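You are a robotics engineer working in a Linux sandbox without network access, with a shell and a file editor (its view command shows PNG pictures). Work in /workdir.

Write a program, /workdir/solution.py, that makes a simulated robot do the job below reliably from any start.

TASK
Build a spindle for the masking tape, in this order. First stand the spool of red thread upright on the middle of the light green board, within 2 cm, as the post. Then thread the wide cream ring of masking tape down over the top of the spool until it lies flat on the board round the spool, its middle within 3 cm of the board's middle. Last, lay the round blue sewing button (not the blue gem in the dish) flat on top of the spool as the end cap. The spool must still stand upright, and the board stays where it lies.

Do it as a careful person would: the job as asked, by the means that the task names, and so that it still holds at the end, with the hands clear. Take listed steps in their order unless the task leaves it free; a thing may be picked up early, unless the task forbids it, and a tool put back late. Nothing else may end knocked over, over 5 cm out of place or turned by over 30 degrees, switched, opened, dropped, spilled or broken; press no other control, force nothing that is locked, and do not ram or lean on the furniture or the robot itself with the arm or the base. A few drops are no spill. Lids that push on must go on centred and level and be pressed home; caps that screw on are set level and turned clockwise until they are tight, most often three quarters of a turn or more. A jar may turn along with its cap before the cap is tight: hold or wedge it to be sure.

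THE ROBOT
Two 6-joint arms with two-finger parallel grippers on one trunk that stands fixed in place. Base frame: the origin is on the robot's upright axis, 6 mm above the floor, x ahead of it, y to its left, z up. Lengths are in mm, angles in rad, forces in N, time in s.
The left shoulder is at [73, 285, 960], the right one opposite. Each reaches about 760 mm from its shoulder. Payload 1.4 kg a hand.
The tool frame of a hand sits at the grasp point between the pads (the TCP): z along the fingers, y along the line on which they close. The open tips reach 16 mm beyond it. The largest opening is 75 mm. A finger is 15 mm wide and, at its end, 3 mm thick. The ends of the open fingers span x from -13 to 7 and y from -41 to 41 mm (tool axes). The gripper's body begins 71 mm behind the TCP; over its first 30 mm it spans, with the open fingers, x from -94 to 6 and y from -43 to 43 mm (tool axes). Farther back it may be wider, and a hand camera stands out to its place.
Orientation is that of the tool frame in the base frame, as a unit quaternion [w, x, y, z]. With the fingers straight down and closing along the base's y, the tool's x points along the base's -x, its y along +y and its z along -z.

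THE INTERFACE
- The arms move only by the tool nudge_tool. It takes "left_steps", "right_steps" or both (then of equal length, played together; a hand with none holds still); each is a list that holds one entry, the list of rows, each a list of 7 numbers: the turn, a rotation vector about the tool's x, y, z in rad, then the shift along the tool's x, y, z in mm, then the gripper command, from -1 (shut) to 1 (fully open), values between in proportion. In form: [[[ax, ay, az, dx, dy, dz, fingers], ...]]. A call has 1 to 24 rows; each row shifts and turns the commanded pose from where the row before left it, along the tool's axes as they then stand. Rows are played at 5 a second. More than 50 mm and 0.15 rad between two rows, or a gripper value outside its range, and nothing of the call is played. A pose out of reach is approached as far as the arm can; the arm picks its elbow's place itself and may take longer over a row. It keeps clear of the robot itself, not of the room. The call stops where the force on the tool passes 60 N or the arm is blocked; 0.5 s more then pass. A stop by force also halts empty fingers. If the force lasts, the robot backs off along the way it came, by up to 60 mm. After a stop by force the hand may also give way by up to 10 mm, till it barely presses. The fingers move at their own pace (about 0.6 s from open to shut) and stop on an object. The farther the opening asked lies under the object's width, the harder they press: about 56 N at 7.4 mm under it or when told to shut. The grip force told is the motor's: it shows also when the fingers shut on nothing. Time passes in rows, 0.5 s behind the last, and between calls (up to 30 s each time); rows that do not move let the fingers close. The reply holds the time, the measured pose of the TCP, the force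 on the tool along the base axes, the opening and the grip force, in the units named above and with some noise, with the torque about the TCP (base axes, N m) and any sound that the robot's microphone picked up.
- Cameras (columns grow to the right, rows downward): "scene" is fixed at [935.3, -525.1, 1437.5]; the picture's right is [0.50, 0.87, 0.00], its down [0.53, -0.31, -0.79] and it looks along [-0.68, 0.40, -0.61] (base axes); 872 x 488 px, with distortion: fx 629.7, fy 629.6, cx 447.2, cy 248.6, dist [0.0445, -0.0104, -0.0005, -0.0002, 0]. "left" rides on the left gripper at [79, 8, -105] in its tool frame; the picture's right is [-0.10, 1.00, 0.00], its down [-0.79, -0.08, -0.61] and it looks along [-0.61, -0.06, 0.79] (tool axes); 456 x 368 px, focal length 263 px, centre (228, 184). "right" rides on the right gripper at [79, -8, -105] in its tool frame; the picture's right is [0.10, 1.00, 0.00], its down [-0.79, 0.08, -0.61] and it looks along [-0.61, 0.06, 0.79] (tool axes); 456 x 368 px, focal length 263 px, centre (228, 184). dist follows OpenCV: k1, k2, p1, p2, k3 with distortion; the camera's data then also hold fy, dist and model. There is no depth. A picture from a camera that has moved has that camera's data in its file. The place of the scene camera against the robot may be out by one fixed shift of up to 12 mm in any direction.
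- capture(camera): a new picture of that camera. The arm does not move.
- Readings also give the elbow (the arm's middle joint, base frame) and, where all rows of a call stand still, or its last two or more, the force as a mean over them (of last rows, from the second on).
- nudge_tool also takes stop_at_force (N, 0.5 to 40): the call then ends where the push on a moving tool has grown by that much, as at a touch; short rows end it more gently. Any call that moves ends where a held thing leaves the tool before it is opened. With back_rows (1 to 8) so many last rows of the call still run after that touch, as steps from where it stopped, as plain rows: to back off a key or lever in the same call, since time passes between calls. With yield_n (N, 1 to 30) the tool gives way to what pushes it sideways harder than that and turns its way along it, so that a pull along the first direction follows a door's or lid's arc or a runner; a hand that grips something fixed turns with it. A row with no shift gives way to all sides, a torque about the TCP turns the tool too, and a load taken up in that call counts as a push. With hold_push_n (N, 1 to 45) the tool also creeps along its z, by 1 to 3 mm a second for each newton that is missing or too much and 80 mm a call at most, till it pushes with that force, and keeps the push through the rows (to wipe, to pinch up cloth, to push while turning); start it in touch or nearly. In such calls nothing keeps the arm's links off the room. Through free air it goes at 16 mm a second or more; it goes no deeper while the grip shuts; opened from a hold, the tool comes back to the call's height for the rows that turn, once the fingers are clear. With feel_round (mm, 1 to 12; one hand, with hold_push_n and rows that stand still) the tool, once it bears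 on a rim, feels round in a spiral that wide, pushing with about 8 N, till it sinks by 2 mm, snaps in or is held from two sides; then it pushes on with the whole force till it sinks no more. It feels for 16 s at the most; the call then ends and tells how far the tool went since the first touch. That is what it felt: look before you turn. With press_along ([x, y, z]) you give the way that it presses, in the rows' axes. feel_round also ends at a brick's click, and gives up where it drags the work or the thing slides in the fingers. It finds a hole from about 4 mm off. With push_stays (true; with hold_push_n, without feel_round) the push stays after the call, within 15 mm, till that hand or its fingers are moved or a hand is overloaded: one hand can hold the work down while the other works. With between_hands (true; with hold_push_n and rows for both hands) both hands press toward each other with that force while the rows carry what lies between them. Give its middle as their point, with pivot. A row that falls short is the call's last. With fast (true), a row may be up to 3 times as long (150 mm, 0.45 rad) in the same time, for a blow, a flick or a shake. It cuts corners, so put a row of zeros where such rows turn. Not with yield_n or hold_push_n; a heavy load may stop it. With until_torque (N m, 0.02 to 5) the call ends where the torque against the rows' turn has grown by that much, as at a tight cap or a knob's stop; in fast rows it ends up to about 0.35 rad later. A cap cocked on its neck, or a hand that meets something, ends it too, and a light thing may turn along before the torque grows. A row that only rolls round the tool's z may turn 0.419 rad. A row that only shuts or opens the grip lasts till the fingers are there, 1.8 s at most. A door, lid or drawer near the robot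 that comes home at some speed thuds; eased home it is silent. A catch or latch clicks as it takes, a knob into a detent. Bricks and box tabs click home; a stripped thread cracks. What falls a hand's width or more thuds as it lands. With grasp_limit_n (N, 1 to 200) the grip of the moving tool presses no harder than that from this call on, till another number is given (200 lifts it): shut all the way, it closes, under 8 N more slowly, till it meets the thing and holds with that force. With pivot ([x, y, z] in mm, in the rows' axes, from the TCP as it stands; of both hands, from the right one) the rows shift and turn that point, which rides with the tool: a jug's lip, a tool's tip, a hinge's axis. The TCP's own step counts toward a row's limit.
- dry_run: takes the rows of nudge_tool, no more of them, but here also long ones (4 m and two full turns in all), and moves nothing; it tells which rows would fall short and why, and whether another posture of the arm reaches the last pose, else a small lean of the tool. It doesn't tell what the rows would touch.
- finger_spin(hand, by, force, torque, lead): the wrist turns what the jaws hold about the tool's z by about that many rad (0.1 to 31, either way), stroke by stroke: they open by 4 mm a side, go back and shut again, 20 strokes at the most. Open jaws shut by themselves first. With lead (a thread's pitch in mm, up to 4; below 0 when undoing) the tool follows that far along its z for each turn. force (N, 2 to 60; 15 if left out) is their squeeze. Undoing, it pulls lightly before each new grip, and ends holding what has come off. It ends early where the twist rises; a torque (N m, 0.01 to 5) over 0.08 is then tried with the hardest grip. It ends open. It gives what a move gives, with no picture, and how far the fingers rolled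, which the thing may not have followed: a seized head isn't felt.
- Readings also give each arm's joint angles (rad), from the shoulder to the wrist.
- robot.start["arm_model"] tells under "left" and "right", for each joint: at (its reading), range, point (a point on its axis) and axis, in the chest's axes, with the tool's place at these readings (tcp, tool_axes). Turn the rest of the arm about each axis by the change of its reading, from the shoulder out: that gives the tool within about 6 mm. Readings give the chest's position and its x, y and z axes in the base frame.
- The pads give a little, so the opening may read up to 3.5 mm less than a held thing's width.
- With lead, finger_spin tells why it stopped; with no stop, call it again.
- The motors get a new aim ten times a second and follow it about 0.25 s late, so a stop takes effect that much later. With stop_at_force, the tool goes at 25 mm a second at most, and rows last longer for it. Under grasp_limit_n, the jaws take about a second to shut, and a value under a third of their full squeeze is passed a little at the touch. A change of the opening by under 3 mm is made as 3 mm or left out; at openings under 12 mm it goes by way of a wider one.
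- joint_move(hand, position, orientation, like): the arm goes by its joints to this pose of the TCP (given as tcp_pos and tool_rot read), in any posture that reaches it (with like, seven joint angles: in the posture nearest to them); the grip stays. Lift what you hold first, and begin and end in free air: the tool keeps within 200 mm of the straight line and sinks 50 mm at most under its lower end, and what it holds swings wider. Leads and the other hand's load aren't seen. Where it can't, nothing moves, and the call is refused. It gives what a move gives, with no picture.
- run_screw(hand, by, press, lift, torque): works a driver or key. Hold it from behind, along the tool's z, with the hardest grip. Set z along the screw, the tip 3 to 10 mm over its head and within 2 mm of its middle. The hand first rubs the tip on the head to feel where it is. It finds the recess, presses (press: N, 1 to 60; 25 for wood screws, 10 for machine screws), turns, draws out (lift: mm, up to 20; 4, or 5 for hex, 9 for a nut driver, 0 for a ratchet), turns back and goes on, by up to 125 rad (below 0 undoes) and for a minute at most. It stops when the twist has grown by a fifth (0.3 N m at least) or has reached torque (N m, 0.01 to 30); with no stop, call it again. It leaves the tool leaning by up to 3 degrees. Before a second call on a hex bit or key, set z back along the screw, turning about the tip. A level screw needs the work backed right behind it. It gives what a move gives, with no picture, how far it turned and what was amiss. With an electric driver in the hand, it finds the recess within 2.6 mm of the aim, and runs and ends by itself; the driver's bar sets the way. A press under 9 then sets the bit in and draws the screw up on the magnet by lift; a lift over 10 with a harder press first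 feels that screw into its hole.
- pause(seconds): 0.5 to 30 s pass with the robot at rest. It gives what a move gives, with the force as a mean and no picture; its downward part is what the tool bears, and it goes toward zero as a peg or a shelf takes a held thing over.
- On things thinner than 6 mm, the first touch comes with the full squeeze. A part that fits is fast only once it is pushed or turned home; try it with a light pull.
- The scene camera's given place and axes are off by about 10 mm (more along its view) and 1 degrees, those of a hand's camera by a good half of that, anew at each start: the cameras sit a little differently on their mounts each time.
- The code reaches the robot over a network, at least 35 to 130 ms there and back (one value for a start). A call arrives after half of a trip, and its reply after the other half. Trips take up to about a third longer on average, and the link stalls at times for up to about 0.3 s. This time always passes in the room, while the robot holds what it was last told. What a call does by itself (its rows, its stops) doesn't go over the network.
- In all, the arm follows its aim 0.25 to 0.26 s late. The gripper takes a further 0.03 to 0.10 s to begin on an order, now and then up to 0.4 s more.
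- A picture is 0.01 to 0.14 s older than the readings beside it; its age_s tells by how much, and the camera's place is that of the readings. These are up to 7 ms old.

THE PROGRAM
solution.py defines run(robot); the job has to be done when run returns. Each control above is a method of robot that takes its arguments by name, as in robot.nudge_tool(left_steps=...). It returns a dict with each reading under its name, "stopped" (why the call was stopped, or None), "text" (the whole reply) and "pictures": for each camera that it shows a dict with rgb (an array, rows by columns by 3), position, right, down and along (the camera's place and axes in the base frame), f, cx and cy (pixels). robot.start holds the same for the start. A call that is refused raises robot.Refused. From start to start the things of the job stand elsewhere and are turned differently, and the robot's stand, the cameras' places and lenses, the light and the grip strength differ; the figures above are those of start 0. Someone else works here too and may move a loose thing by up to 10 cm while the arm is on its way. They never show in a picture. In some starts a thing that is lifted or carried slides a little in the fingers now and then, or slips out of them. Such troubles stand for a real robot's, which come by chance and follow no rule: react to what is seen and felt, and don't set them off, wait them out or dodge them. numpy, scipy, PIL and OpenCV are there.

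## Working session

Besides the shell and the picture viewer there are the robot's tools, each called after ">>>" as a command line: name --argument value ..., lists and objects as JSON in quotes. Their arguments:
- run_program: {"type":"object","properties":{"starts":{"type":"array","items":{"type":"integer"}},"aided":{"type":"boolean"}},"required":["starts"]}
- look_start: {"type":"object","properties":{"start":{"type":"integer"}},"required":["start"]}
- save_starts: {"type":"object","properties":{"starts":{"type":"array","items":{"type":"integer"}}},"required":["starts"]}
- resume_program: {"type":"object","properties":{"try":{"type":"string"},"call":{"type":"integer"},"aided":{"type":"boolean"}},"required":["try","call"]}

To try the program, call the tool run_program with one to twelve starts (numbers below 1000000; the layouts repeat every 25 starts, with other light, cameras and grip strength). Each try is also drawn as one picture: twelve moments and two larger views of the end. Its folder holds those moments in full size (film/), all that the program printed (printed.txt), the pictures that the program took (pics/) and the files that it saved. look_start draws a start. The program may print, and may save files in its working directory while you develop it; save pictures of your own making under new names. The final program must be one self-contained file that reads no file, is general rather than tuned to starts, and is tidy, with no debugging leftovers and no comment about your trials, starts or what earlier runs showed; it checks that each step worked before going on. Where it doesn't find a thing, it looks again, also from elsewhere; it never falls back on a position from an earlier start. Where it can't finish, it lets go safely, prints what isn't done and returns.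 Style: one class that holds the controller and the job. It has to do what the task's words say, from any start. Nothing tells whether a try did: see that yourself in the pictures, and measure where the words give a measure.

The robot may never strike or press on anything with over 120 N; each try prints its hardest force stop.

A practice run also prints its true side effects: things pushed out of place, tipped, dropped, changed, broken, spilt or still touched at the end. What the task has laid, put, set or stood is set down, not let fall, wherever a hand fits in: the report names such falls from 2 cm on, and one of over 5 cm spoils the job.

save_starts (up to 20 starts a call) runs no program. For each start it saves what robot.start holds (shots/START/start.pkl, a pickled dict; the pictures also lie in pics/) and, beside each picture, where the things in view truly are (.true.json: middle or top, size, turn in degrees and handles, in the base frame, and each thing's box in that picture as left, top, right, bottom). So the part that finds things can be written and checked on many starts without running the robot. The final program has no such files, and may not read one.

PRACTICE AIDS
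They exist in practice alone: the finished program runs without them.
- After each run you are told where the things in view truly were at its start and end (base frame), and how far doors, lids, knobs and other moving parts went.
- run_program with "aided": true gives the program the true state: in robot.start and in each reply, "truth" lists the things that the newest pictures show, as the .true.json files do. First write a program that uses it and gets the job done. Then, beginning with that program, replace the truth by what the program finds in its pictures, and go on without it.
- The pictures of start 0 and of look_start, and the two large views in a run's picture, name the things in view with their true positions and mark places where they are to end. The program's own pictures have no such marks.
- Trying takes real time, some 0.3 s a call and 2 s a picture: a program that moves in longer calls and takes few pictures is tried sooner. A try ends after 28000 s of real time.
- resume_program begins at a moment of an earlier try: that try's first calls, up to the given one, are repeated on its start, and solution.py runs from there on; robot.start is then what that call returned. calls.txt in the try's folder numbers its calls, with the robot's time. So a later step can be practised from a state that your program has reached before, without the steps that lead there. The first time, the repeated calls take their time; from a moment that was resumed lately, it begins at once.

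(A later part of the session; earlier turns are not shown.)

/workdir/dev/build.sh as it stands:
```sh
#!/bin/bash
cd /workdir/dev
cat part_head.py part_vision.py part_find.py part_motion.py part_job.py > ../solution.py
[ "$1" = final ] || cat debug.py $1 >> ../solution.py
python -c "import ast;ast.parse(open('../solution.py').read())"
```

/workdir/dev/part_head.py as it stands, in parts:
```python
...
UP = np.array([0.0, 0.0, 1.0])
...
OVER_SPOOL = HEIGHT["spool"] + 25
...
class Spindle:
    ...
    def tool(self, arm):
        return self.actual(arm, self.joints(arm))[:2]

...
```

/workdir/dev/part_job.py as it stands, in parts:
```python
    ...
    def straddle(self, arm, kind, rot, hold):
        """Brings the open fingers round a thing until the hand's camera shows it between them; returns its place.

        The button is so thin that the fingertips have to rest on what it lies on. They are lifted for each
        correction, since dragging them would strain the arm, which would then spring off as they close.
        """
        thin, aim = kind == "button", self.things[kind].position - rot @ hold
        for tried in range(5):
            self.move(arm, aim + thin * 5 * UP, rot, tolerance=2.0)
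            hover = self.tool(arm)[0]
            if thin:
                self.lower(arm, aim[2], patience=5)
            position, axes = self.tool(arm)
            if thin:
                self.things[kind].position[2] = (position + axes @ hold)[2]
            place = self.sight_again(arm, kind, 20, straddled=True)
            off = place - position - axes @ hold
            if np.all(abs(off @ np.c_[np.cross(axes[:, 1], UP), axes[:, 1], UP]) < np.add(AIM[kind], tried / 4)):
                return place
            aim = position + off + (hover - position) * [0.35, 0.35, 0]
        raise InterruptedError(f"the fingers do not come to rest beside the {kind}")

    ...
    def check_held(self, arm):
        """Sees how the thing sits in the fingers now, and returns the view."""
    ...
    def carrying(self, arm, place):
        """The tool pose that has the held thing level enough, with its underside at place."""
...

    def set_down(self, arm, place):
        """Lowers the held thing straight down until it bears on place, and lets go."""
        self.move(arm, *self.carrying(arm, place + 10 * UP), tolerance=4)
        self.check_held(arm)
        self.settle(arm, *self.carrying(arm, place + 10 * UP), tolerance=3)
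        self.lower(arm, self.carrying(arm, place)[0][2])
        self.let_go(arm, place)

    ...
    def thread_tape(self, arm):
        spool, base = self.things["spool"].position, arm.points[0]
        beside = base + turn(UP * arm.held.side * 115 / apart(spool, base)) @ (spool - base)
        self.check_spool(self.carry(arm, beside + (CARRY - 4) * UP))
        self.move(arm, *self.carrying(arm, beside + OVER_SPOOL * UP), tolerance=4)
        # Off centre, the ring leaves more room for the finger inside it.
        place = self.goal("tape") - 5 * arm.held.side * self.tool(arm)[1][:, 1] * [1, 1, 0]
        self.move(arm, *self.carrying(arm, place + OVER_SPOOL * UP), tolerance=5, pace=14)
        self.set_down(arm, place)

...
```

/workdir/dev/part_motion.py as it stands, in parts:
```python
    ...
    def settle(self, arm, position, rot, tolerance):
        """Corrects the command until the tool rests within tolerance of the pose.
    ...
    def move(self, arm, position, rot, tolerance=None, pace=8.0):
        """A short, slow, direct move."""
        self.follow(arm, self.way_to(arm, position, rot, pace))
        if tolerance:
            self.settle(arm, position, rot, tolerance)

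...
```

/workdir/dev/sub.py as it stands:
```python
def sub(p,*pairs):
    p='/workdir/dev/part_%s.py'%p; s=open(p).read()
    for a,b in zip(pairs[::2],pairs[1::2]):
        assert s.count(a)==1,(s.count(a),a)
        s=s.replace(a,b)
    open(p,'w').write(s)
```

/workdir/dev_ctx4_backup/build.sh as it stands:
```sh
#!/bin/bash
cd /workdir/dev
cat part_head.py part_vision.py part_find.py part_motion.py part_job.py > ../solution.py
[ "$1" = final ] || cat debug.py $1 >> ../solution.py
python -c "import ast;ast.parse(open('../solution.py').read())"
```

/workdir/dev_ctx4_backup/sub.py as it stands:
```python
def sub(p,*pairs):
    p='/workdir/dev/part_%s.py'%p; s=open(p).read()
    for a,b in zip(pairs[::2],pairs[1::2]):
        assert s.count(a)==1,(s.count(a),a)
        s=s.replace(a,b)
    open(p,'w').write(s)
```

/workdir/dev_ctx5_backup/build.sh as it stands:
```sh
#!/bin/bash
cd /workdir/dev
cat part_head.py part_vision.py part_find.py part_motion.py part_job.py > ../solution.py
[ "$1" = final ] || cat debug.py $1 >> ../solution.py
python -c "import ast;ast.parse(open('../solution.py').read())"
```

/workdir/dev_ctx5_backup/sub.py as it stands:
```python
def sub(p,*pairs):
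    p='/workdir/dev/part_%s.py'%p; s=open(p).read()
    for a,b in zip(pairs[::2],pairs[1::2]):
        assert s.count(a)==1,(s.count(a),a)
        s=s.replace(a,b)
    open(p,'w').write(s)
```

>>> run_program --starts '[2004,2029,2000,2001,2005,2010,2011,2012,2013,2056,2058,2059]' --aided true

```text
start 2004: the program ran to its end; ended at 164 s after 127 calls; force stops 0; side effects: none; picture: runs/028_start2004/film.png
truly, at the start (base frame, mm): thread spool middle [705.0, -81.0, 792.0], turned 138.0 degrees; small green backdrop board middle [450.0, 51.0, 773.0], turned 125.0 degrees; masking tape middle [529.0, -316.0, 783.0], turned 89.0 degrees; button middle [384.0, 384.0, 773.0], turned 158.0 degrees; spoon middle [658.0, 70.0, 780.0], turned -76.0 degrees; soaking bowl middle [705.0, 246.0, 800.0], turned -84.0 degrees
truly, at the end (base frame, mm): thread spool middle [447.0, 47.0, 796.0], turned 161.0 degrees; small green backdrop board middle [450.0, 51.0, 773.0], turned 125.0 degrees; masking tape middle [446.0, 57.0, 787.0], turned 151.0 degrees; button middle [448.0, 46.0, 820.0], turned 111.0 degrees; soaking bowl middle [705.0, 246.0, 800.0], turned -84.0 degrees
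truly, parts that move: rubber roll turns from 0 (shut) to 360 (open) degrees: 0 at the start, 0 to 0 on the way, 0 at the end; kitchen scale tare button slides from 0 (shut) to 2 (open) mm: -0 at the start, -0 to -0 on the way, -0 at the end
Trying again: the tape is not where it was
The spindle is built.
calls 127 real 189

start 2029: the program ran to its end; ended at 191 s after 152 calls; force stops 0; side effects: none; picture: runs/028_start2029/film.png
truly, at the start (base frame, mm): thread spool middle [705.0, -81.0, 792.0], turned 138.0 degrees; small green backdrop board middle [450.0, 51.0, 773.0], turned 125.0 degrees; masking tape middle [529.0, -316.0, 783.0], turned 89.0 degrees; button middle [384.0, 384.0, 773.0], turned 158.0 degrees; spoon middle [658.0, 70.0, 780.0], turned -76.0 degrees; soaking bowl middle [705.0, 246.0, 800.0], turned -84.0 degrees
truly, at the end (base frame, mm): thread spool middle [447.0, 49.0, 796.0], turned 162.0 degrees; small green backdrop board middle [450.0, 51.0, 773.0], turned 125.0 degrees; masking tape middle [447.0, 58.0, 787.0], turned 126.0 degrees; button middle [447.0, 47.0, 820.0], turned 108.0 degrees; soaking bowl middle [705.0, 246.0, 800.0], turned -84.0 degrees
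truly, parts that move: rubber roll turns from 0 (shut) to 360 (open) degrees: 0 at the start, 0 to 0 on the way, 0 at the end
Trying again: the tape is not where it was
The spindle is built.
calls 152 real 211

start 2000: the program ran to its end; ended at 158 s after 115 calls; force stops 0; side effects: none; picture: runs/028_start2000/film.png
truly, at the start (base frame, mm): thread spool middle [489.0, -284.0, 795.0], turned -103.0 degrees; small green backdrop board middle [415.0, -32.0, 776.0], turned 91.0 degrees; masking tape middle [388.0, -383.0, 786.0], turned -162.0 degrees; button middle [399.0, 259.0, 776.0], turned -50.0 degrees; spoon middle [635.0, -27.0, 783.0], turned -86.0 degrees; water bead pouch middle [708.0, -319.0, 780.0]
truly, at the end (base frame, mm): thread spool middle [420.0, -30.0, 799.0], turned -67.0 degrees; small green backdrop board middle [415.0, -32.0, 776.0], turned 91.0 degrees; masking tape middle [416.0, -23.0, 790.0], turned -112.0 degrees; button middle [420.0, -30.0, 823.0], turned -82.0 degrees; water bead pouch middle [708.0, -319.0, 780.0]
truly, parts that move: kitchen scale tare button slides from 0 (shut) to 2 (open) mm: -0 at the start, -0 to -0 on the way, -0 at the end
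The spindle is built.
calls 115 real 175

start 2001: the program ran to its end; ended at 177 s after 132 calls; force stops 0; side effects: none; picture: runs/028_start2001/film.png
truly, at the start (base frame, mm): thread spool middle [601.0, -379.0, 798.0], turned -166.0 degrees; small green backdrop board middle [491.0, -23.0, 779.0], turned -93.0 degrees; masking tape middle [435.0, -271.0, 789.0], turned -38.0 degrees; button middle [531.0, 270.0, 778.0], turned -13.0 degrees
truly, at the end (base frame, mm): thread spool middle [492.0, -22.0, 802.0], turned -122.0 degrees; small green backdrop board middle [491.0, -23.0, 779.0], turned -93.0 degrees; masking tape middle [492.0, -15.0, 793.0], turned -9.0 degrees; button middle [495.0, -24.0, 825.0], turned -40.0 degrees; spoon middle [667.0, -67.0, 786.0], turned -87.0 degrees
truly, parts that move: kitchen scale tare button slides from 0 (shut) to 2 (open) mm: -0 at the start, -0 to -0 on the way, -0 at the end; rubber roll turns from 0 (shut) to 360 (open) degrees: 0 at the start, 0 to 0 on the way, 0 at the end
The spindle is built.
calls 132 real 194

start 2005: the program ran to its end; ended at 202 s after 146 calls; force stops 0; side effects: none; picture: runs/028_start2005/film.png
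truly, at the start (base frame, mm): thread spool middle [606.0, -303.0, 801.0], turned 48.0 degrees; small green backdrop board middle [442.0, -9.0, 782.0], turned 105.0 degrees; masking tape middle [441.0, -426.0, 792.0], turned 150.0 degrees; button middle [337.0, 279.0, 782.0], turned -80.0 degrees; spoon middle [662.0, -19.0, 789.0], turned -80.0 degrees
truly, at the end (base frame, mm): thread spool middle [448.0, -3.0, 805.0], turned 83.0 degrees; small green backdrop board middle [442.0, -9.0, 782.0], turned 105.0 degrees; masking tape middle [446.0, 2.0, 796.0], turned -160.0 degrees; button middle [447.0, -5.0, 829.0], turned -117.0 degrees
truly, parts that move: rubber roll turns from 0 (shut) to 360 (open) degrees: 0 at the start, 0 to 0 on the way, 0 at the end; kitchen scale tare button slides from 0 (shut) to 2 (open) mm: -0 at the start, -0 to -0 on the way, -0 at the end
The spindle is built.
calls 146 real 219

start 2010: the program ran to its end; ended at 338 s after 243 calls; force stops 0; side effects: button tipped; picture: runs/028_start2010/film.png
truly, at the start (base frame, mm): thread spool middle [520.0, -152.0, 793.0], turned -61.0 degrees; small green backdrop board middle [460.0, 37.0, 773.0], turned -92.0 degrees; masking tape middle [481.0, -266.0, 784.0], turned 103.0 degrees; button middle [466.0, 239.0, 773.0], turned 18.0 degrees; spoon middle [625.0, 31.0, 780.0], turned -84.0 degrees
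truly, at the end (base frame, mm): thread spool middle [461.0, 42.0, 797.0], turned -38.0 degrees; small green backdrop board middle [460.0, 37.0, 773.0], turned -92.0 degrees; masking tape middle [457.0, 45.0, 788.0], turned 148.0 degrees; button middle [460.0, 43.0, 820.0], turned 122.0 degrees; soaking bowl middle [696.0, 198.0, 801.0], turned -92.0 degrees
truly, parts that move: kitchen scale tare button slides from 0 (shut) to 2 (open) mm: -0 at the start, -0 to -0 on the way, -0 at the end
Trying again: the button slipped out of the fingers
Trying again: the button slipped out of the fingers
The spindle is built.
calls 243 real 357

start 2011: the program ran to its end; ended at 177 s after 133 calls; force stops 0; side effects: none; picture: runs/028_start2011/film.png
truly, at the start (base frame, mm): thread spool middle [583.0, -101.0, 799.0], turned -8.0 degrees; small green backdrop board middle [468.0, 46.0, 780.0], turned -89.0 degrees; masking tape middle [537.0, -315.0, 790.0], turned 2.0 degrees; button middle [409.0, 305.0, 780.0], turned -12.0 degrees; spoon middle [633.0, 49.0, 787.0], turned -81.0 degrees; soaking bowl middle [695.0, 220.0, 807.0], turned -89.0 degrees
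truly, at the end (base frame, mm): thread spool middle [472.0, 48.0, 803.0], turned 11.0 degrees; small green backdrop board middle [468.0, 46.0, 780.0], turned -89.0 degrees; masking tape middle [469.0, 52.0, 794.0], turned 52.0 degrees; button middle [471.0, 48.0, 827.0], turned -43.0 degrees; soaking bowl middle [695.0, 220.0, 807.0], turned -89.0 degrees
truly, parts that move: kitchen scale tare button slides from 0 (shut) to 2 (open) mm: -0 at the start, -0 to -0 on the way, -0 at the end
The spindle is built.
calls 133 real 188

start 2012: the program ran to its end; ended at 186 s after 139 calls; force stops 0; side effects: none; picture: runs/028_start2012/film.png
truly, at the start (base frame, mm): thread spool middle [640.0, -211.0, 811.0], turned 103.0 degrees; small green backdrop board middle [460.0, -8.0, 792.0], turned -102.0 degrees; masking tape middle [519.0, -430.0, 802.0], turned -89.0 degrees; button middle [490.0, 278.0, 792.0], turned 118.0 degrees
truly, at the end (base frame, mm): thread spool middle [461.0, -6.0, 815.0], turned 130.0 degrees; small green backdrop board middle [460.0, -8.0, 792.0], turned -102.0 degrees; masking tape middle [461.0, -1.0, 806.0], turned -36.0 degrees; button middle [463.0, -7.0, 839.0], turned 84.0 degrees
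truly, parts that move: rubber roll turns from 0 (shut) to 360 (open) degrees: 0 at the start, 0 to 0 on the way, 0 at the end; kitchen scale tare button slides from 0 (shut) to 2 (open) mm: -0 at the start, -0 to -0 on the way, -0 at the end
The spindle is built.
calls 139 real 204

start 2013: the program ran to its end; ended at 148 s after 112 calls; force stops 0; side effects: none; picture: runs/028_start2013/film.png
truly, at the start (base frame, mm): thread spool middle [571.0, -194.0, 800.0], turned -131.0 degrees; small green backdrop board middle [431.0, 89.0, 780.0], turned 105.0 degrees; masking tape middle [425.0, -274.0, 791.0], turned -123.0 degrees; button middle [353.0, 316.0, 780.0], turned 46.0 degrees; spoon middle [616.0, 52.0, 787.0], turned -80.0 degrees; soaking bowl middle [675.0, 224.0, 808.0], turned -88.0 degrees; water bead pouch middle [719.0, -226.0, 784.0]; orange tape liner middle [712.0, -341.0, 789.0], its own corners [[657.0, -322.0, 789.0], [663.0, -373.0, 789.0], [766.0, -361.0, 789.0], [761.0, -310.0, 789.0]], 100% lying open
truly, at the end (base frame, mm): thread spool middle [434.0, 95.0, 804.0], turned -96.0 degrees; small green backdrop board middle [431.0, 89.0, 780.0], turned 105.0 degrees; masking tape middle [432.0, 101.0, 795.0], turned -80.0 degrees; button middle [434.0, 94.0, 827.0], turned 12.0 degrees; soaking bowl middle [675.0, 224.0, 808.0], turned -88.0 degrees
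truly, parts that move: rubber roll turns from 0 (shut) to 360 (open) degrees: 0 at the start, 0 to 0 on the way, 0 at the end
The spindle is built.
calls 112 real 166

start 2056: the program ran to its end; ended at 190 s after 135 calls; force stops 0; side effects: none; picture: runs/028_start2056/film.png
truly, at the start (base frame, mm): thread spool middle [722.0, -231.0, 804.0], turned 46.0 degrees; small green backdrop board middle [597.0, 115.0, 785.0], turned -105.0 degrees; masking tape middle [601.0, -281.0, 795.0], turned -166.0 degrees; button middle [618.0, 353.0, 785.0], turned -150.0 degrees
truly, at the end (base frame, mm): thread spool middle [596.0, 115.0, 808.0], turned 97.0 degrees; small green backdrop board middle [597.0, 115.0, 785.0], turned -105.0 degrees; masking tape middle [597.0, 123.0, 799.0], turned -121.0 degrees; button middle [600.0, 113.0, 832.0], turned -174.0 degrees
truly, parts that move: rubber roll turns from 0 (shut) to 360 (open) degrees: 0 at the start, 0 to 0 on the way, 0 at the end; kitchen scale tare button slides from 0 (shut) to 2 (open) mm: -0 at the start, -0 to -0 on the way, -0 at the end
Trying again: the tape is not where it was
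The spindle is built.
calls 135 real 209

start 2058: the program ran to its end; ended at 158 s after 127 calls; force stops 0; side effects: none; picture: runs/028_start2058/film.png
truly, at the start (base frame, mm): thread spool middle [618.0, -230.0, 795.0], turned -49.0 degrees; small green backdrop board middle [514.0, -8.0, 776.0], turned 94.0 degrees; masking tape middle [542.0, -402.0, 786.0], turned 58.0 degrees; button middle [403.0, 117.0, 776.0], turned -114.0 degrees; spoon middle [696.0, -51.0, 783.0], turned -86.0 degrees
truly, at the end (base frame, mm): thread spool middle [516.0, -7.0, 799.0], turned -23.0 degrees; small green backdrop board middle [514.0, -8.0, 776.0], turned 94.0 degrees; masking tape middle [516.0, -2.0, 790.0], turned 107.0 degrees; button middle [518.0, -7.0, 823.0], turned -93.0 degrees
truly, parts that move: rubber roll turns from 0 (shut) to 360 (open) degrees: 0 at the start, 0 to 0 on the way, 0 at the end
The spindle is built.
calls 127 real 172

start 2059: the program ran to its end; ended at 182 s after 137 calls; force stops 0; side effects: none; picture: runs/028_start2059/film.png
truly, at the start (base frame, mm): thread spool middle [653.0, -268.0, 803.0], turned 5.0 degrees; small green backdrop board middle [567.0, 23.0, 784.0], turned -107.0 degrees; masking tape middle [517.0, -294.0, 794.0], turned -69.0 degrees; button middle [674.0, 244.0, 783.0], turned 136.0 degrees
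truly, at the end (base frame, mm): thread spool middle [569.0, 26.0, 807.0], turned 35.0 degrees; small green backdrop board middle [567.0, 23.0, 784.0], turned -107.0 degrees; masking tape middle [570.0, 34.0, 798.0], turned -37.0 degrees; button middle [571.0, 24.0, 830.0], turned 113.0 degrees
truly, parts that move: rubber roll turns from 0 (shut) to 360 (open) degrees: 0 at the start, 0 to 0 on the way, 0 at the end; kitchen scale tare button slides from 0 (shut) to 2 (open) mm: -0 at the start, -0 to -0 on the way, -0 at the end
The spindle is built.
calls 137 real 193
```

```bash
cd /workdir; cut -c1-200 runs/028_start2010/trace.txt | sed -n '/work_on(button/,$p' | grep "work_on(\|XX\|plan(.*(\|!!\|grip(\|check_held\|sight(.*button.*<\|search" | cut -c1-150 | head -64; grep -o "view[0-9]* .*button.*" runs/028_start2010/trace.txt | sed 's/ spool.*button/ b/' | awk '{k=$2$3$4$5; if(k!=p)print; p=k}'; cat dev/y1.py
```

```text
#66 t91 work_on(button)
  #66 plan(button, [445.4 253.3 785.4], [440.5 55.6 832.6]) -> (left, 0.07, 1.00) 
#81 t110 work_on(button)
  #81 plan(button, [445.4 253.3 785.4], [440.2 55.4 832.3]) -> (left, 0.10, 1.00) 
    #84 sight(view84, button, [445.4 253.3 785.4], 140, touched=False) -> <[443.7 254.6 784.7] tilt 0.0 s1.00/1.00> 
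    #86 sight(view86, button, [443.7 254.6 784.7], 140, touched=False) -> <[443.5 254.3 783.3] tilt 0.0 s0.95/0.95> 
    #95 sight(view95, button, [443.5 254.3 786.1], 140, touched=True) -> <[441.9 254.2 786.0] tilt 0.0 s0.88/0.88> 
    #96 grip(left, 18.00) -> 20.50 
    #98 check_held(left) -> view98 tool [3.6 -0.2 17.3] world <[440.5 254.6 821.7] tilt 4.9> w 20.5
      !! 99 stopped in row 12 (left hand): the held thing left the tool; the commanded pose is now the measured one ["left joints allow a turn about t
      XX #99 travel InterruptedError('the button slipped out of the fingers')
    #103 sight(view103, button, [438.5 50.6 789.3], within=130) -> <[444.3 134.5 789.0] tilt 0.0 s0.97/0.97> 
#104 t138 work_on(button)
  #104 plan(button, [444.3 134.5 789.0], [440.0 55.4 832.3]) -> (left, 0.10, 1.00) 
#104 t138 work_on(tape)
  #104 plan(tape, [434.5 58.5 790.5], [451.1 -253.3 783.8]) -> (right, 0.31, -1.00) 
    #118 grip(right, 35.00) -> 19.10 
    #120 check_held(right) -> view120 tool [1.3 -45.7 17.3] world <[435.0 62.5 856.4] tilt 0.4> w 19.1
    #123 check_held(right) -> view123 tool [1.2 -45.8 17.3] world <[454.3 -251.8 820.9] tilt 0.2> w 19.1
    #125 check_held(right) -> view125 tool [1.2 -45.8 17.6] world <[452.7 -251.2 794.8] tilt 0.4> w 19.1
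#131 t180 work_on(button)
  #131 plan(button, [444.3 134.5 789.0], [441.9 254.2 786.0]) -> (left, 0.07, -1.00) 
    #136 sight(view136, button, [444.3 134.5 789.0], 140, touched=False) -> <[442.8 134.4 788.9] tilt 0.0 s1.00/1.00> 
    #138 sight(view138, button, [442.8 134.4 788.9], 140, touched=False) -> <[442.3 134.7 789.1] tilt 0.0 s1.00/1.00> 
    #145 sight(view145, button, [442.3 134.7 790.2], 140, touched=True) -> <[442.3 134.9 790.2] tilt 0.0 s1.00/1.00> 
    #146 grip(left, 18.00) -> 20.50 
    #148 check_held(left) -> view148 tool [1.5 -0.1 16.5] world <[440.4 133.9 824.3] tilt 1.6> w 20.5
    #150 check_held(left) -> view150 tool [1.1 -0.1 17.1] world <[442.6 252.8 823.3] tilt 1.8> w 20.5
    #152 check_held(left) -> view152 tool [1.0 -0.1 17.3] world <[441.3 254.2 794.2] tilt 0.3> w 20.5
#158 t215 work_on(tape)
  #158 plan(tape, [451.1 -253.3 783.8], [440.0 55.4 789.3]) -> (right, 0.35, -1.00) 
    #169 grip(right, 35.00) -> 18.40 
    #171 check_held(right) -> view171 tool [4.6 -46.1 23.0] world <[456.4 -247.8 815.4] tilt 0.9> w 18.4
    #173 check_held(right) -> view173 tool [4.4 -46.1 23.1] world <[507.8 -34.7 823.1] tilt 0.0> w 18.2
    #178 check_held(right) -> view178 tool [4.3 -46.4 23.5] world <[437.9 60.4 801.8] tilt 1.5> w 17.6
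#187 t256 work_on(button)
  #187 plan(button, [441.9 254.2 786.0], [440.3 56.1 832.5]) -> (left, 0.10, 1.00) 
    #191 sight(view191, button, [441.9 254.2 786.0], 140, touched=False) -> <[441.1 253.7 785.4] tilt 0.0 s1.00/1.00> 
    #193 sight(view193, button, [441.1 253.7 785.4], 140, touched=False) -> <[441.0 255.2 786.2] tilt 0.0 s1.00/1.00> 
    #200 sight(view200, button, [441.0 255.2 786.1], 140, touched=True) -> <[440.3 253.7 786.0] tilt 0.0 s0.88/0.88> 
    #201 grip(left, 18.00) -> 20.50 
      !! 202 stopped in row 6 (left hand): the held thing left the tool; the commanded pose is now the measured one ["left joints allow a turn about t
      XX #202 move InterruptedError('the button slipped out of the fingers')
#205 t283 search(button)
  #213 sight(view213, button) -> <[442.0 253.6 785.4] tilt 0.0 s0.82/0.82> 
#213 t295 work_on(button)
  #213 plan(button, [442.0 253.6 785.4], [440.3 56.1 832.5]) -> (left, 0.10, 1.00) 
    #217 sight(view217, button, [442.0 253.6 785.4], 140, touched=False) -> <[440.5 253.6 784.9] tilt 0.0 s1.00/1.00> 
    #219 sight(view219, button, [440.5 253.6 784.9], 140, touched=False) -> <[439.7 255.5 786.0] tilt 0.0 s1.00/1.00> 
    #226 sight(view226, button, [439.7 255.5 786.0], 140, touched=True) -> <[440.2 253.9 785.9] tilt 0.0 s0.84/0.84> 
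    #227 grip(left, 18.00) -> 20.50 
    #229 check_held(left) -> view229 tool [1.5 -0.3 18.4] world <[439.7 255.2 821.1] tilt 12.9> w 20.5
    #231 check_held(left) -> view231 tool [-0.6 -0.1 18.1] world <[442.2 54.4 849.6] tilt 6.9> w 20.5
    #234 check_held(left) -> view234 tool [-0.7 -0.1 18.2] world <[441.6 55.9 839.6] tilt 1.9> w 20.5
    #238 check_held(left) -> view238 tool [-1.0 -0.2 18.2] world <[439.4 55.9 834.8] tilt 4.7> w 20.5
    #242 sight(view242, button, [439.8 55.7 832.3]) -> <[438.8 56.4 832.3] tilt 0.0 s1.00/1.00> 
view1 b[6.0 202.0 0.3] t0
view2 b[444.5 252.6 785.6] t0
view98 b[443.5 253.6 821.6] t0
view103 b[443.5 134.6 789.6] t180
view148 b[442.5 133.6 823.6] t180
view150 b[444.5 250.6 823.6] t180
view152 b[442.5 252.6 794.6] t180
view163 b[443.5 252.6 785.6] t180
view205 b[442.5 252.6 785.6] t180
view229 b[442.5 253.6 822.6] t180
view231 b[442.5 54.6 852.6] t175
view234 b[439.5 55.6 838.6] t180
view238 b[438.5 56.6 834.6] t180
view242 b[438.5 56.6 832.6] t180
import re,glob,sys,numpy as np
for d in sorted(sum([glob.glob('runs/%s_*'%a) for a in sys.argv[1:]],[])):
    seq=[];kind=None;out=[]
    for l in open(d+'/trace.txt'):
        m=re.search(r't(\d+) pick\((\w+), (\w+), ([\d.]+)',l)
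        if m: kind=m[3]; seq=[]; pitch=m[4]
        m=re.search(r'#(\d+) check_held.*tool \[(.*?)\].*tilt ([\d.]+)> w ([\d.]+)',l)
        if m:
            p=np.array(m[2].split(),float)
            if seq and (np.linalg.norm(p-seq[-1][0])>3 or abs(float(m[3])-seq[-1][1])>6): out.append('%s p%s #%s slid %s tilt %s->%s w %s'%(kind,pitch,m[1],np.round(p-seq[-1][0],1),seq[-1][1],m[3],m[4]))
            seq.append((p,float(m[3])))
        m=re.search(r'XX #(\d+) (\w+) .*slipped',l)
        if m: out.append('%s p%s #%s OUT in %s'%(kind,pitch,m[1],m[2]))
    if out: print(d,*out,sep='\n   ')
```

```bash
cd /workdir; python dev/y1.py '01[679]' '02*' | tr '\n' ' ' | sed 's/runs\//\n/g' | cut -c1-260
```

```text
016_start31    spool p0.89 #36 slid [-5.1  0.6  7. ] tilt 2.4->8.6 w 26.7 
016_start33    tape p0.35 #47 OUT in move    tape p0.35 #70 slid [3.1 0.  6.6] tilt 3.0->1.0 w 15.6 
016_start39    spool p0.80 #26 slid [-3.7  0.3  4. ] tilt 0.5->8.1 w 26.9 
016_start56    spool p0.91 #31 slid [-2.7  0.4  3.7] tilt 4.6->8.6 w 26.7    tape p0.91 #52 OUT in move 
016_start61    tape p0.42 #63 slid [ 2.6 -0.4 17.6] tilt 2.1->1.0 w 15.4    tape p0.42 #299 OUT in travel    tape p0.35 #315 slid [ 5.5  1.6 18.3] tilt 1.2->1.9 w 15.1 
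016_start64    spool p0.84 #28 slid [-4.4  0.1  5.3] tilt 3.6->10.2 w 26.1 
017_start53    spool p0.63 #27 slid [-3.5  0.1  3.5] tilt 2.7->6.1 w 26.4    spool p0.63 #29 slid [ 2.5  0.  -2.3] tilt 6.1->2.3 w 26.4 
017_start54    spool p0.84 #40 slid [-3.1  0.3  3.7] tilt 1.9->6.3 w 26.4    spool p0.84 #42 slid [ 2.2 -0.2 -3.3] tilt 6.3->4.3 w 26.4    spool p0.84 #86 slid [ 2.6 -0.2 -3.7] tilt 6.0->4.0 w 26.4    spool p0.87 #116 slid [-4.7  0.7  4.9] tilt 3.3->9.0 w 26.4
017_start60    button p0.10 #139 slid [-0.8  0.6  0.3] tilt 7.4->0.7 w 20.7    button p0.10 #145 slid [-1.  -0.6 -0.2] tilt 1.5->11.1 w 20.7 
017_start81    spool p0.91 #28 slid [-2.6  1.1  7.7] tilt 3.2->7.6 w 26.8 
019_start104    spool p0.87 #31 slid [-0.5 -0.2  4.2] tilt 4.0->1.8 w 26.5    spool p0.87 #33 slid [-3.9  0.7  3.6] tilt 1.8->3.3 w 26.5 
019_start105    button p0.24 #100 OUT in travel 
019_start107    tape p0.49 #128 OUT in move 
019_start110    tape p0.35 #57 slid [-0.6  0.3  7.4] tilt 1.0->4.9 w 17.5    tape p0.35 #146 OUT in travel 
026_start1007    tape p0.52 #57 OUT in travel 
026_start1033    button p0.38 #96 OUT in move    button p0.38 #164 OUT in travel 
026_start1081    spool p0.91 #44 slid [-0.5  0.4  2.8] tilt 3.6->10.3 w 26.0    spool p0.91 #47 slid [-2.7  0.   2.7] tilt 10.3->14.6 w 26.0 
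026_start1087    spool p0.49 #38 slid [-2.1  0.1  1. ] tilt 0.5->7.5 w 26.2    tape p0.21 #71 OUT in move 
026_start500089    spool p0.84 #31 slid [-3.5  0.2  4.1] tilt 4.7->11.1 w 26.6 
027_start2004    spool p0.84 #33 slid [-3.8  0.   4.2] tilt 5.3->11.8 w 26.6 
027_start2006    spool p0.91 #31 slid [-4.2  0.3  5.3] tilt 3.6->11.5 w 26.3 
027_start2008    tape p0.38 #51 OUT in travel    tape p0.38 #71 slid [ 2.5 -0.3  7. ] tilt 1.4->1.0 w 15.6 
027_start2014    spool p0.80 #29 slid [-3.1  0.2  3.6] tilt 3.6->10.9 w 26.4 
027_start2031    spool p0.91 #31 slid [-3.9 -0.3  6.5] tilt 4.1->5.8 w 26.2 
027_start2039    spool p0.84 #28 slid [-3.8  0.   3.5] tilt 4.1->12.2 w 26.3 
028_start2004    spool p0.84 #32 slid [-3.9  0.1  4.7] tilt 6.7->11.4 w 26.2 
028_start2010    button p0.10 #99 OUT in travel    button p0.10 #202 OUT in move 
028_start2012    spool p0.52 #32 slid [-2.9  0.   2.6] tilt 1.0->6.6 w 26.4 
028_start2029    spool p0.84 #32 slid [-4.   0.3  5.1] tilt 4.4->9.6 w 26.6 
028_start2056    spool p0.91 #30 slid [-2.5  0.1  3.2] tilt 7.1->11.8 w 26.7 
```

```bash
cd /workdir; cat > /tmp/e.py <<'EOF'
exec(open('/workdir/dev/sub.py').read())
sub('job',
'''    def set_down(self, arm, place):
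        """Lowers the held thing straight down until it bears on place, and lets go."""
        self.move(arm, *self.carrying(arm, place + 10 * UP), tolerance=4)
        self.check_held(arm)
        self.settle(arm, *self.carrying(arm, place + 10 * UP), tolerance=3)
''','''    def hover(self, arm, place, tolerance, pace=8.0):
        """Takes the held thing straight to a place in the air, and makes up for any sliding in the fingers."""
        self.move(arm, *self.carrying(arm, place), tolerance=tolerance + 1, pace=pace)
        self.check_held(arm)
        self.settle(arm, *self.carrying(arm, place), tolerance)

    def set_down(self, arm, place):
        """Lowers the held thing straight down until it bears on place, and lets go."""
        self.hover(arm, place + 10 * UP, tolerance=3)
''',
'''        self.move(arm, *self.carrying(arm, beside + OVER_SPOOL * UP), tolerance=4)
''','''        self.hover(arm, beside + OVER_SPOOL * UP, tolerance=5)
''',
'''        self.move(arm, *self.carrying(arm, place + OVER_SPOOL * UP), tolerance=5, pace=14)
''','''        self.hover(arm, place + OVER_SPOOL * UP, tolerance=5, pace=14)
''',
'''            hover = self.tool(arm)[0]
''','''            before = self.tool(arm)[0]
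''','(hover - position)','(before - position)')
EOF
python /tmp/e.py; dev/build.sh; awk 'length>120{print FILENAME": "FNR}' dev/part_*.py; python -m pyflakes --version 2>&1 | head -1
```

```text
python3.13: No module named pyflakes
```

>>> run_program --starts '[3000,3001,3002,3003,3004,3006,3007,3008,3009,3010,3012,3014]' --aided true

```text
start 3000: the program ran to its end; ended at 150 s after 116 calls; force stops 0; side effects: none; picture: runs/029_start3000/film.png
truly, at the start (base frame, mm): thread spool middle [489.0, -284.0, 795.0], turned -103.0 degrees; small green backdrop board middle [415.0, -32.0, 776.0], turned 91.0 degrees; masking tape middle [388.0, -383.0, 786.0], turned -162.0 degrees; button middle [399.0, 258.0, 776.0], turned -50.0 degrees; spoon middle [635.0, -27.0, 783.0], turned -86.0 degrees
truly, at the end (base frame, mm): thread spool middle [415.0, -33.0, 799.0], turned -68.0 degrees; small green backdrop board middle [415.0, -32.0, 776.0], turned 91.0 degrees; masking tape middle [412.0, -26.0, 790.0], turned -112.0 degrees; button middle [414.0, -33.0, 823.0], turned -86.0 degrees; water bead pouch middle [708.0, -320.0, 780.0]
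truly, parts that move: kitchen scale tare button slides from 0 (shut) to 2 (open) mm: -0 at the start, -0 to -0 on the way, -0 at the end
The spindle is built.
calls 116 real 157

start 3001: the program ran to its end; ended at 192 s after 149 calls; force stops 0; side effects: none; picture: runs/029_start3001/film.png
truly, at the start (base frame, mm): thread spool middle [601.0, -379.0, 798.0], turned -166.0 degrees; small green backdrop board middle [491.0, -23.0, 779.0], turned -93.0 degrees; masking tape middle [435.0, -271.0, 789.0], turned -38.0 degrees; button middle [531.0, 270.0, 778.0], turned -13.0 degrees
truly, at the end (base frame, mm): thread spool middle [492.0, -22.0, 802.0], turned -122.0 degrees; small green backdrop board middle [491.0, -23.0, 779.0], turned -93.0 degrees; masking tape middle [490.0, -16.0, 793.0], turned -6.0 degrees; button middle [491.0, -24.0, 825.0], turned -46.0 degrees; spoon middle [667.0, -67.0, 786.0], turned -87.0 degrees
truly, parts that move: rubber roll turns from 0 (shut) to 360 (open) degrees: 0 at the start, 0 to 0 on the way, 0 at the end; kitchen scale tare button slides from 0 (shut) to 2 (open) mm: -0 at the start, -0 to -0 on the way, -0 at the end
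Trying again: the tape slipped out of the fingers
The spindle is built.
calls 149 real 191

start 3002: the program ran to its end; ended at 214 s after 170 calls; force stops 0; side effects: none; picture: runs/029_start3002/film.png
truly, at the start (base frame, mm): thread spool middle [616.0, -294.0, 798.0], turned -37.0 degrees; small green backdrop board middle [474.0, -9.0, 779.0], turned 82.0 degrees; masking tape middle [445.0, -300.0, 789.0], turned 155.0 degrees; button middle [445.0, 248.0, 778.0], turned 151.0 degrees; spoon middle [618.0, -87.0, 785.0], turned -87.0 degrees
truly, at the end (base frame, mm): thread spool middle [478.0, -7.0, 802.0], turned -1.0 degrees; small green backdrop board middle [474.0, -9.0, 779.0], turned 82.0 degrees; masking tape middle [475.0, 0.0, 793.0], turned -172.0 degrees; button middle [479.0, -8.0, 825.0], turned 118.0 degrees; spoon middle [618.0, -87.0, 785.0], turned -87.0 degrees
truly, parts that move: rubber roll turns from 0 (shut) to 360 (open) degrees: 0 at the start, 0 to 0 on the way, 0 at the end; kitchen scale tare button slides from 0 (shut) to 2 (open) mm: -0 at the start, -0 to -0 on the way, -0 at the end
Trying again: the button slipped out of the fingers
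The spindle is built.
calls 170 real 209

start 3003: the program ran to its end; ended at 1280 s after 989 calls; force stops 0; side effects: none; picture: runs/029_start3003/film.png
truly, at the start (base frame, mm): thread spool middle [669.0, -220.0, 804.0], turned 30.0 degrees; small green backdrop board middle [582.0, 36.0, 784.0], turned -121.0 degrees; masking tape middle [551.0, -293.0, 795.0], turned 41.0 degrees; button middle [517.0, 297.0, 784.0], turned 70.0 degrees
truly, at the end (base frame, mm): thread spool middle [587.0, 38.0, 808.0], turned 59.0 degrees; small green backdrop board middle [582.0, 36.0, 784.0], turned -121.0 degrees; masking tape middle [589.0, 49.0, 799.0], turned 74.0 degrees; button middle [590.0, 36.0, 831.0], turned 54.0 degrees
truly, parts that move: rubber roll turns from 0 (shut) to 360 (open) degrees: 0 at the start, 0 to 0 on the way, 0 at the end; kitchen scale tare button slides from 0 (shut) to 2 (open) mm: -0 at the start, -0 to -0 on the way, -0 at the end
Trying again: the board is not where it was
Trying again: the board is not where it was
Trying again: the board is not where it was
Trying again: the board is not where it was
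Trying again: the board is not where it was
Trying again: the board is not where it was
Trying again: the board is not where it was
Trying again: the board is not where it was
Trying again: the board is not where it was
Trying again: the board is not where it was
Trying again: the board is not where it was
Trying again: the board is not where it was
Trying again: the board is not where it was
Trying again: the board is not where it was
Trying again: the board is not where it was
Trying again: the board is not where it was
Trying again: the board is not where it was
Trying again: the board is not where it was
Trying again: the board is not where it was
Trying again: the board is not where it was
Trying again: the board is not where it was
Trying again: the board is not where it was
Trying again: the board is not where it was
Trying again: the board is not where it was
Trying again: the board is not where it was
Trying again: the board is not where it was
Trying again: the board is not where it was
Trying again: the board is not where it was
Trying again: the button is not where it was
The spindle is built.
calls 989 real 1257

start 3004: the program ran to its end; ended at 158 s after 122 calls; force stops 0; side effects: none; picture: runs/029_start3004/film.png
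truly, at the start (base frame, mm): thread spool middle [705.0, -80.0, 792.0], turned 138.0 degrees; small green backdrop board middle [450.0, 51.0, 773.0], turned 125.0 degrees; masking tape middle [529.0, -316.0, 783.0], turned 89.0 degrees; button middle [384.0, 384.0, 773.0], turned 158.0 degrees; spoon middle [658.0, 71.0, 780.0], turned -76.0 degrees
truly, at the end (base frame, mm): thread spool middle [447.0, 49.0, 796.0], turned 162.0 degrees; small green backdrop board middle [450.0, 51.0, 773.0], turned 125.0 degrees; masking tape middle [445.0, 56.0, 787.0], turned 135.0 degrees; button middle [448.0, 49.0, 820.0], turned 109.0 degrees; soaking bowl middle [705.0, 246.0, 800.0], turned -84.0 degrees
truly, parts that move: rubber roll turns from 0 (shut) to 360 (open) degrees: 0 at the start, 0 to 0 on the way, 0 at the end; kitchen scale tare button slides from 0 (shut) to 2 (open) mm: -0 at the start, -0 to -0 on the way, -0 at the end
The spindle is built.
calls 122 real 159

start 3006: the program ran to its end; ended at 198 s after 153 calls; force stops 0; side effects: none; picture: runs/029_start3006/film.png
truly, at the start (base frame, mm): thread spool middle [722.0, -231.0, 804.0], turned 46.0 degrees; small green backdrop board middle [597.0, 115.0, 785.0], turned -105.0 degrees; masking tape middle [601.0, -281.0, 795.0], turned -166.0 degrees; button middle [618.0, 353.0, 785.0], turned -150.0 degrees
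truly, at the end (base frame, mm): thread spool middle [595.0, 115.0, 808.0], turned 98.0 degrees; small green backdrop board middle [597.0, 115.0, 785.0], turned -105.0 degrees; masking tape middle [592.0, 121.0, 799.0], turned -134.0 degrees; button middle [598.0, 114.0, 832.0], turned -172.0 degrees
truly, parts that move: rubber roll turns from 0 (shut) to 360 (open) degrees: 0 at the start, 0 to 0 on the way, 0 at the end; kitchen scale tare button slides from 0 (shut) to 2 (open) mm: -0 at the start, -0 to -0 on the way, -0 at the end
Trying again: the tape is not where it was
The spindle is built.
calls 153 real 202

start 3007: the program ran to its end; ended at 183 s after 137 calls; force stops 0; side effects: none; picture: runs/029_start3007/film.png
truly, at the start (base frame, mm): thread spool middle [632.0, -377.0, 806.0], turned -156.0 degrees; small green backdrop board middle [557.0, -24.0, 787.0], turned -96.0 degrees; masking tape middle [503.0, -264.0, 797.0], turned -1.0 degrees; button middle [573.0, 251.0, 787.0], turned -108.0 degrees
truly, at the end (base frame, mm): thread spool middle [560.0, -21.0, 810.0], turned -119.0 degrees; small green backdrop board middle [557.0, -24.0, 787.0], turned -96.0 degrees; masking tape middle [560.0, -15.0, 801.0], turned 25.0 degrees; button middle [562.0, -23.0, 834.0], turned -142.0 degrees
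truly, parts that move: rubber roll turns from 0 (shut) to 360 (open) degrees: 0 at the start, 0 to 0 on the way, 0 at the end; kitchen scale tare button slides from 0 (shut) to 2 (open) mm: -0 at the start, -0 to -0 on the way, -0 at the end
Trying again: the button is not where it was
The spindle is built.
calls 137 real 177

start 3008: the program ran to its end; ended at 145 s after 107 calls; force stops 0; side effects: none; picture: runs/029_start3008/film.png
truly, at the start (base frame, mm): thread spool middle [618.0, -230.0, 795.0], turned -49.0 degrees; small green backdrop board middle [514.0, -8.0, 776.0], turned 94.0 degrees; masking tape middle [542.0, -402.0, 786.0], turned 58.0 degrees; button middle [403.0, 117.0, 776.0], turned -114.0 degrees; spoon middle [696.0, -51.0, 783.0], turned -86.0 degrees
truly, at the end (base frame, mm): thread spool middle [518.0, -6.0, 799.0], turned -23.0 degrees; small green backdrop board middle [514.0, -8.0, 776.0], turned 94.0 degrees; masking tape middle [518.0, 0.0, 790.0], turned 112.0 degrees; button middle [519.0, -6.0, 823.0], turned -97.0 degrees
truly, parts that move: rubber roll turns from 0 (shut) to 360 (open) degrees: 0 at the start, 0 to 0 on the way, 0 at the end
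The spindle is built.
calls 107 real 146

start 3009: the program ran to its end; ended at 220 s after 160 calls; force stops 0; side effects: none; picture: runs/029_start3009/film.png
truly, at the start (base frame, mm): thread spool middle [653.0, -268.0, 803.0], turned 5.0 degrees; small green backdrop board middle [567.0, 23.0, 784.0], turned -107.0 degrees; masking tape middle [517.0, -294.0, 794.0], turned -69.0 degrees; button middle [674.0, 244.0, 783.0], turned 136.0 degrees
truly, at the end (base frame, mm): thread spool middle [570.0, 23.0, 807.0], turned 39.0 degrees; small green backdrop board middle [568.0, 23.0, 784.0], turned -107.0 degrees; masking tape middle [571.0, 30.0, 798.0], turned -32.0 degrees; button middle [572.0, 21.0, 830.0], turned 100.0 degrees
truly, parts that move: rubber roll turns from 0 (shut) to 360 (open) degrees: 0 at the start, 0 to 0 on the way, 0 at the end; kitchen scale tare button slides from 0 (shut) to 2 (open) mm: -0 at the start, -0 to -0 on the way, -0 at the end
Trying again: the tape slipped out of the fingers
Trying again: the button is not where it was
The spindle is built.
calls 160 real 217

start 3010: the program ran to its end; ended at 178 s after 133 calls; force stops 0; side effects: none; picture: runs/029_start3010/film.png
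truly, at the start (base frame, mm): thread spool middle [520.0, -152.0, 793.0], turned -61.0 degrees; small green backdrop board middle [460.0, 37.0, 773.0], turned -92.0 degrees; masking tape middle [481.0, -266.0, 784.0], turned 103.0 degrees; button middle [466.0, 239.0, 773.0], turned 18.0 degrees; spoon middle [625.0, 31.0, 780.0], turned -84.0 degrees
truly, at the end (base frame, mm): thread spool middle [462.0, 41.0, 797.0], turned -38.0 degrees; small green backdrop board middle [460.0, 37.0, 773.0], turned -92.0 degrees; masking tape middle [457.0, 44.0, 788.0], turned 144.0 degrees; button middle [463.0, 40.0, 820.0], turned -8.0 degrees; soaking bowl middle [696.0, 198.0, 801.0], turned -92.0 degrees
truly, parts that move: kitchen scale tare button slides from 0 (shut) to 2 (open) mm: -0 at the start, -0 to -0 on the way, -0 at the end
Trying again: the tape is not where it was
The spindle is built.
calls 133 real 179

start 3012: the program ran to its end; ended at 153 s after 110 calls; force stops 0; side effects: none; picture: runs/029_start3012/film.png
truly, at the start (base frame, mm): thread spool middle [640.0, -211.0, 811.0], turned 103.0 degrees; small green backdrop board middle [460.0, -8.0, 792.0], turned -102.0 degrees; masking tape middle [519.0, -430.0, 802.0], turned -89.0 degrees; button middle [490.0, 278.0, 792.0], turned 118.0 degrees
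truly, at the end (base frame, mm): thread spool middle [464.0, -6.0, 815.0], turned 132.0 degrees; small green backdrop board middle [460.0, -8.0, 792.0], turned -102.0 degrees; masking tape middle [463.0, 1.0, 806.0], turned -38.0 degrees; button middle [464.0, -6.0, 839.0], turned 85.0 degrees
truly, parts that move: rubber roll turns from 0 (shut) to 360 (open) degrees: 0 at the start, 0 to 0 on the way, 0 at the end; kitchen scale tare button slides from 0 (shut) to 2 (open) mm: -0 at the start, -0 to -0 on the way, -0 at the end
The spindle is built.
calls 110 real 155

start 3014: the program ran to its end; ended at 191 s after 142 calls; force stops 0; side effects: none; picture: runs/029_start3014/film.png
truly, at the start (base frame, mm): thread spool middle [717.0, -208.0, 809.0], turned 16.0 degrees; small green backdrop board middle [551.0, 56.0, 790.0], turned 101.0 degrees; masking tape middle [551.0, -229.0, 800.0], turned -108.0 degrees; button middle [496.0, 271.0, 790.0], turned 17.0 degrees
truly, at the end (base frame, mm): thread spool middle [546.0, 51.0, 813.0], turned 24.0 degrees; small green backdrop board middle [551.0, 56.0, 790.0], turned 101.0 degrees; masking tape middle [546.0, 60.0, 804.0], turned -77.0 degrees; button middle [548.0, 51.0, 837.0], turned -1.0 degrees
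truly, parts that move: kitchen scale tare button slides from 0 (shut) to 2 (open) mm: -0 at the start, -0 to -0 on the way, -0 at the end; rubber roll turns from 0 (shut) to 360 (open) degrees: 0 at the start, 0 to 0 on the way, 0 at the end
The spindle is built.
calls 142 real 183
```

```bash
cd /workdir; cut -c1-230 runs/029_start3003/trace.txt | grep "fit board\|solve_errors\|XX\|true_up" | head -26; n=$(grep -m1 "true_up.*False" runs/029_start3003/trace.txt | grep -o "view[0-9]*" | tr -d view); python dev/show.py 3 runs/029_start3003 6 $n $((n+17))  || python dev/show.py 3 runs/029_start3003 6 $n; cat dev/y6.py; python dev/y6.py 029_start3003:$n:board 029_start3003:6:board
```

```text
    #1 fit board -> <[571.6 38.6 789.0] tilt 0.3 s0.99/0.99> 
      #2 fit board -> <[571.6 38.5 789.1] tilt 0.3 s0.99/0.99> 
    #6 fit board -> <[590.9 43.0 796.2] tilt 2.8 s1.00/0.92> 
    #6 solve_errors -> [0.5, -0.0, 0.1, 2.6, -0.3, -2.5, -0.0, 0.0, 0.0, 3.5, -0.1, 5.4, 1.9, -0.2, 1.1] misfit 0.4 n 1 tips 1 
    #8 fit board -> <[572.1 40.5 788.1] tilt 0.5 s0.99/0.54> 
    #8 solve_errors -> [0.1, 0.0, -0.1, 2.5, -0.1, -2.7, -0.0, -0.1, -0.0, -0.3, 2.2, 5.3, 1.0, -0.9, 0.7] misfit 1.4 n 2 tips 2 
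    #10 fit board -> <[572.7 39.9 791.5] tilt 0.4 s1.00/0.96> 
    #10 solve_errors -> [0.3, -0.9, -0.1, 2.0, -0.4, -2.6, 0.8, 1.0, 0.6, 1.7, 0.4, 6.7, 0.8, -0.2, 0.4] misfit 1.7 n 3 tips 3 
    #12 fit board -> <[571.7 37.2 786.6] tilt 0.5 s0.99/0.79> 
    #12 solve_errors -> [0.2, -1.7, 0.9, 1.9, -0.6, -2.9, 1.4, -0.1, -0.0, 1.0, 1.3, 6.6, 0.5, 0.5, 0.2] misfit 3.8 n 4 tips 4 
    #14 fit board -> <[579.6 43.0 797.8] tilt 1.0 s0.98/0.47> 
    #14 solve_errors -> [0.9, -4.2, -0.8, 2.3, -1.1, -2.9, 5.4, 0.2, -0.3, 0.8, -7.0, 9.1, 0.8, 3.3, -0.0] misfit 27.8 n 5 tips 5 
      #33 fit board -> <[564.9 39.0 774.1] tilt 1.4 s0.94/0.33> 
    #33 true_up(view33) -> False 
    XX #33 stand_spool InterruptedError('the board is not where it was')
    #45 fit board -> <[571.3 38.8 788.7] tilt 0.3 s0.95/0.86> 
      #63 fit board -> <[564.2 39.1 773.1] tilt 1.6 s0.90/0.23> 
    #63 true_up(view63) -> False 
    XX #63 stand_spool InterruptedError('the board is not where it was')
    #74 fit board -> <[571.5 38.7 788.9] tilt 0.3 s0.91/0.85> 
      #88 fit board -> <[563.7 39.4 772.6] tilt 1.7 s0.94/0.33> 
    #88 true_up(view88) -> False 
    XX #88 stand_spool InterruptedError('the board is not where it was')
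    #100 fit board -> <[571.4 39.0 788.6] tilt 0.3 s0.92/0.86> 
      #115 fit board -> <[564.4 39.1 773.4] tilt 1.5 s0.85/0.25> 
    #115 true_up(view115) -> False 
# full views + classes
__n=__name__; __name__="x"; exec(open("/workdir/dev/v2.py").read()); __name__=__n
tiles=[]
for a in sys.argv[1:]:
    d,n,k=a.split(':'); n=int(n); v,view=load('runs/'+d,n); print(a,view.grey,v['white'])
    im=view.rgb.clip(0,255).astype(np.uint8)
    lk=(np.dstack([view.like['robot'],view.like['board'],view.like[k]])*255).astype(np.uint8)
    tiles.append(np.vstack([cv2.resize(x,(456,368)) for x in (im,lk)]))
Image.fromarray(np.hstack(tiles)).save('/tmp/m.png')
029_start3003:33:board [178.67 172.52 158.92] {'scene': array([162.34, 157.21, 168.3 ], dtype=float32), 'right': array([183.04, 176.73, 163.24], dtype=float32)}
029_start3003:6:board [183.04 176.73 163.24] {'scene': array([162.34, 157.21, 168.3 ], dtype=float32)}Traceback (most recent call last):
  File "/workdir/dev/show.py", line 19, in <module>
    v,view=load(d,int(a)); sc=1 if cols>2 else 2
           ~~~~^^^^^^^^^^
  File "/workdir/dev/show.py", line 8, in load
    later=[v for v in V if v['n']>0]; v=[v for v in V if v['n']==n][-1]
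                                        ~~~~~~~~~~~~~~~~~~~~~~~~~~~^^^^
IndexError: list index out of range
```

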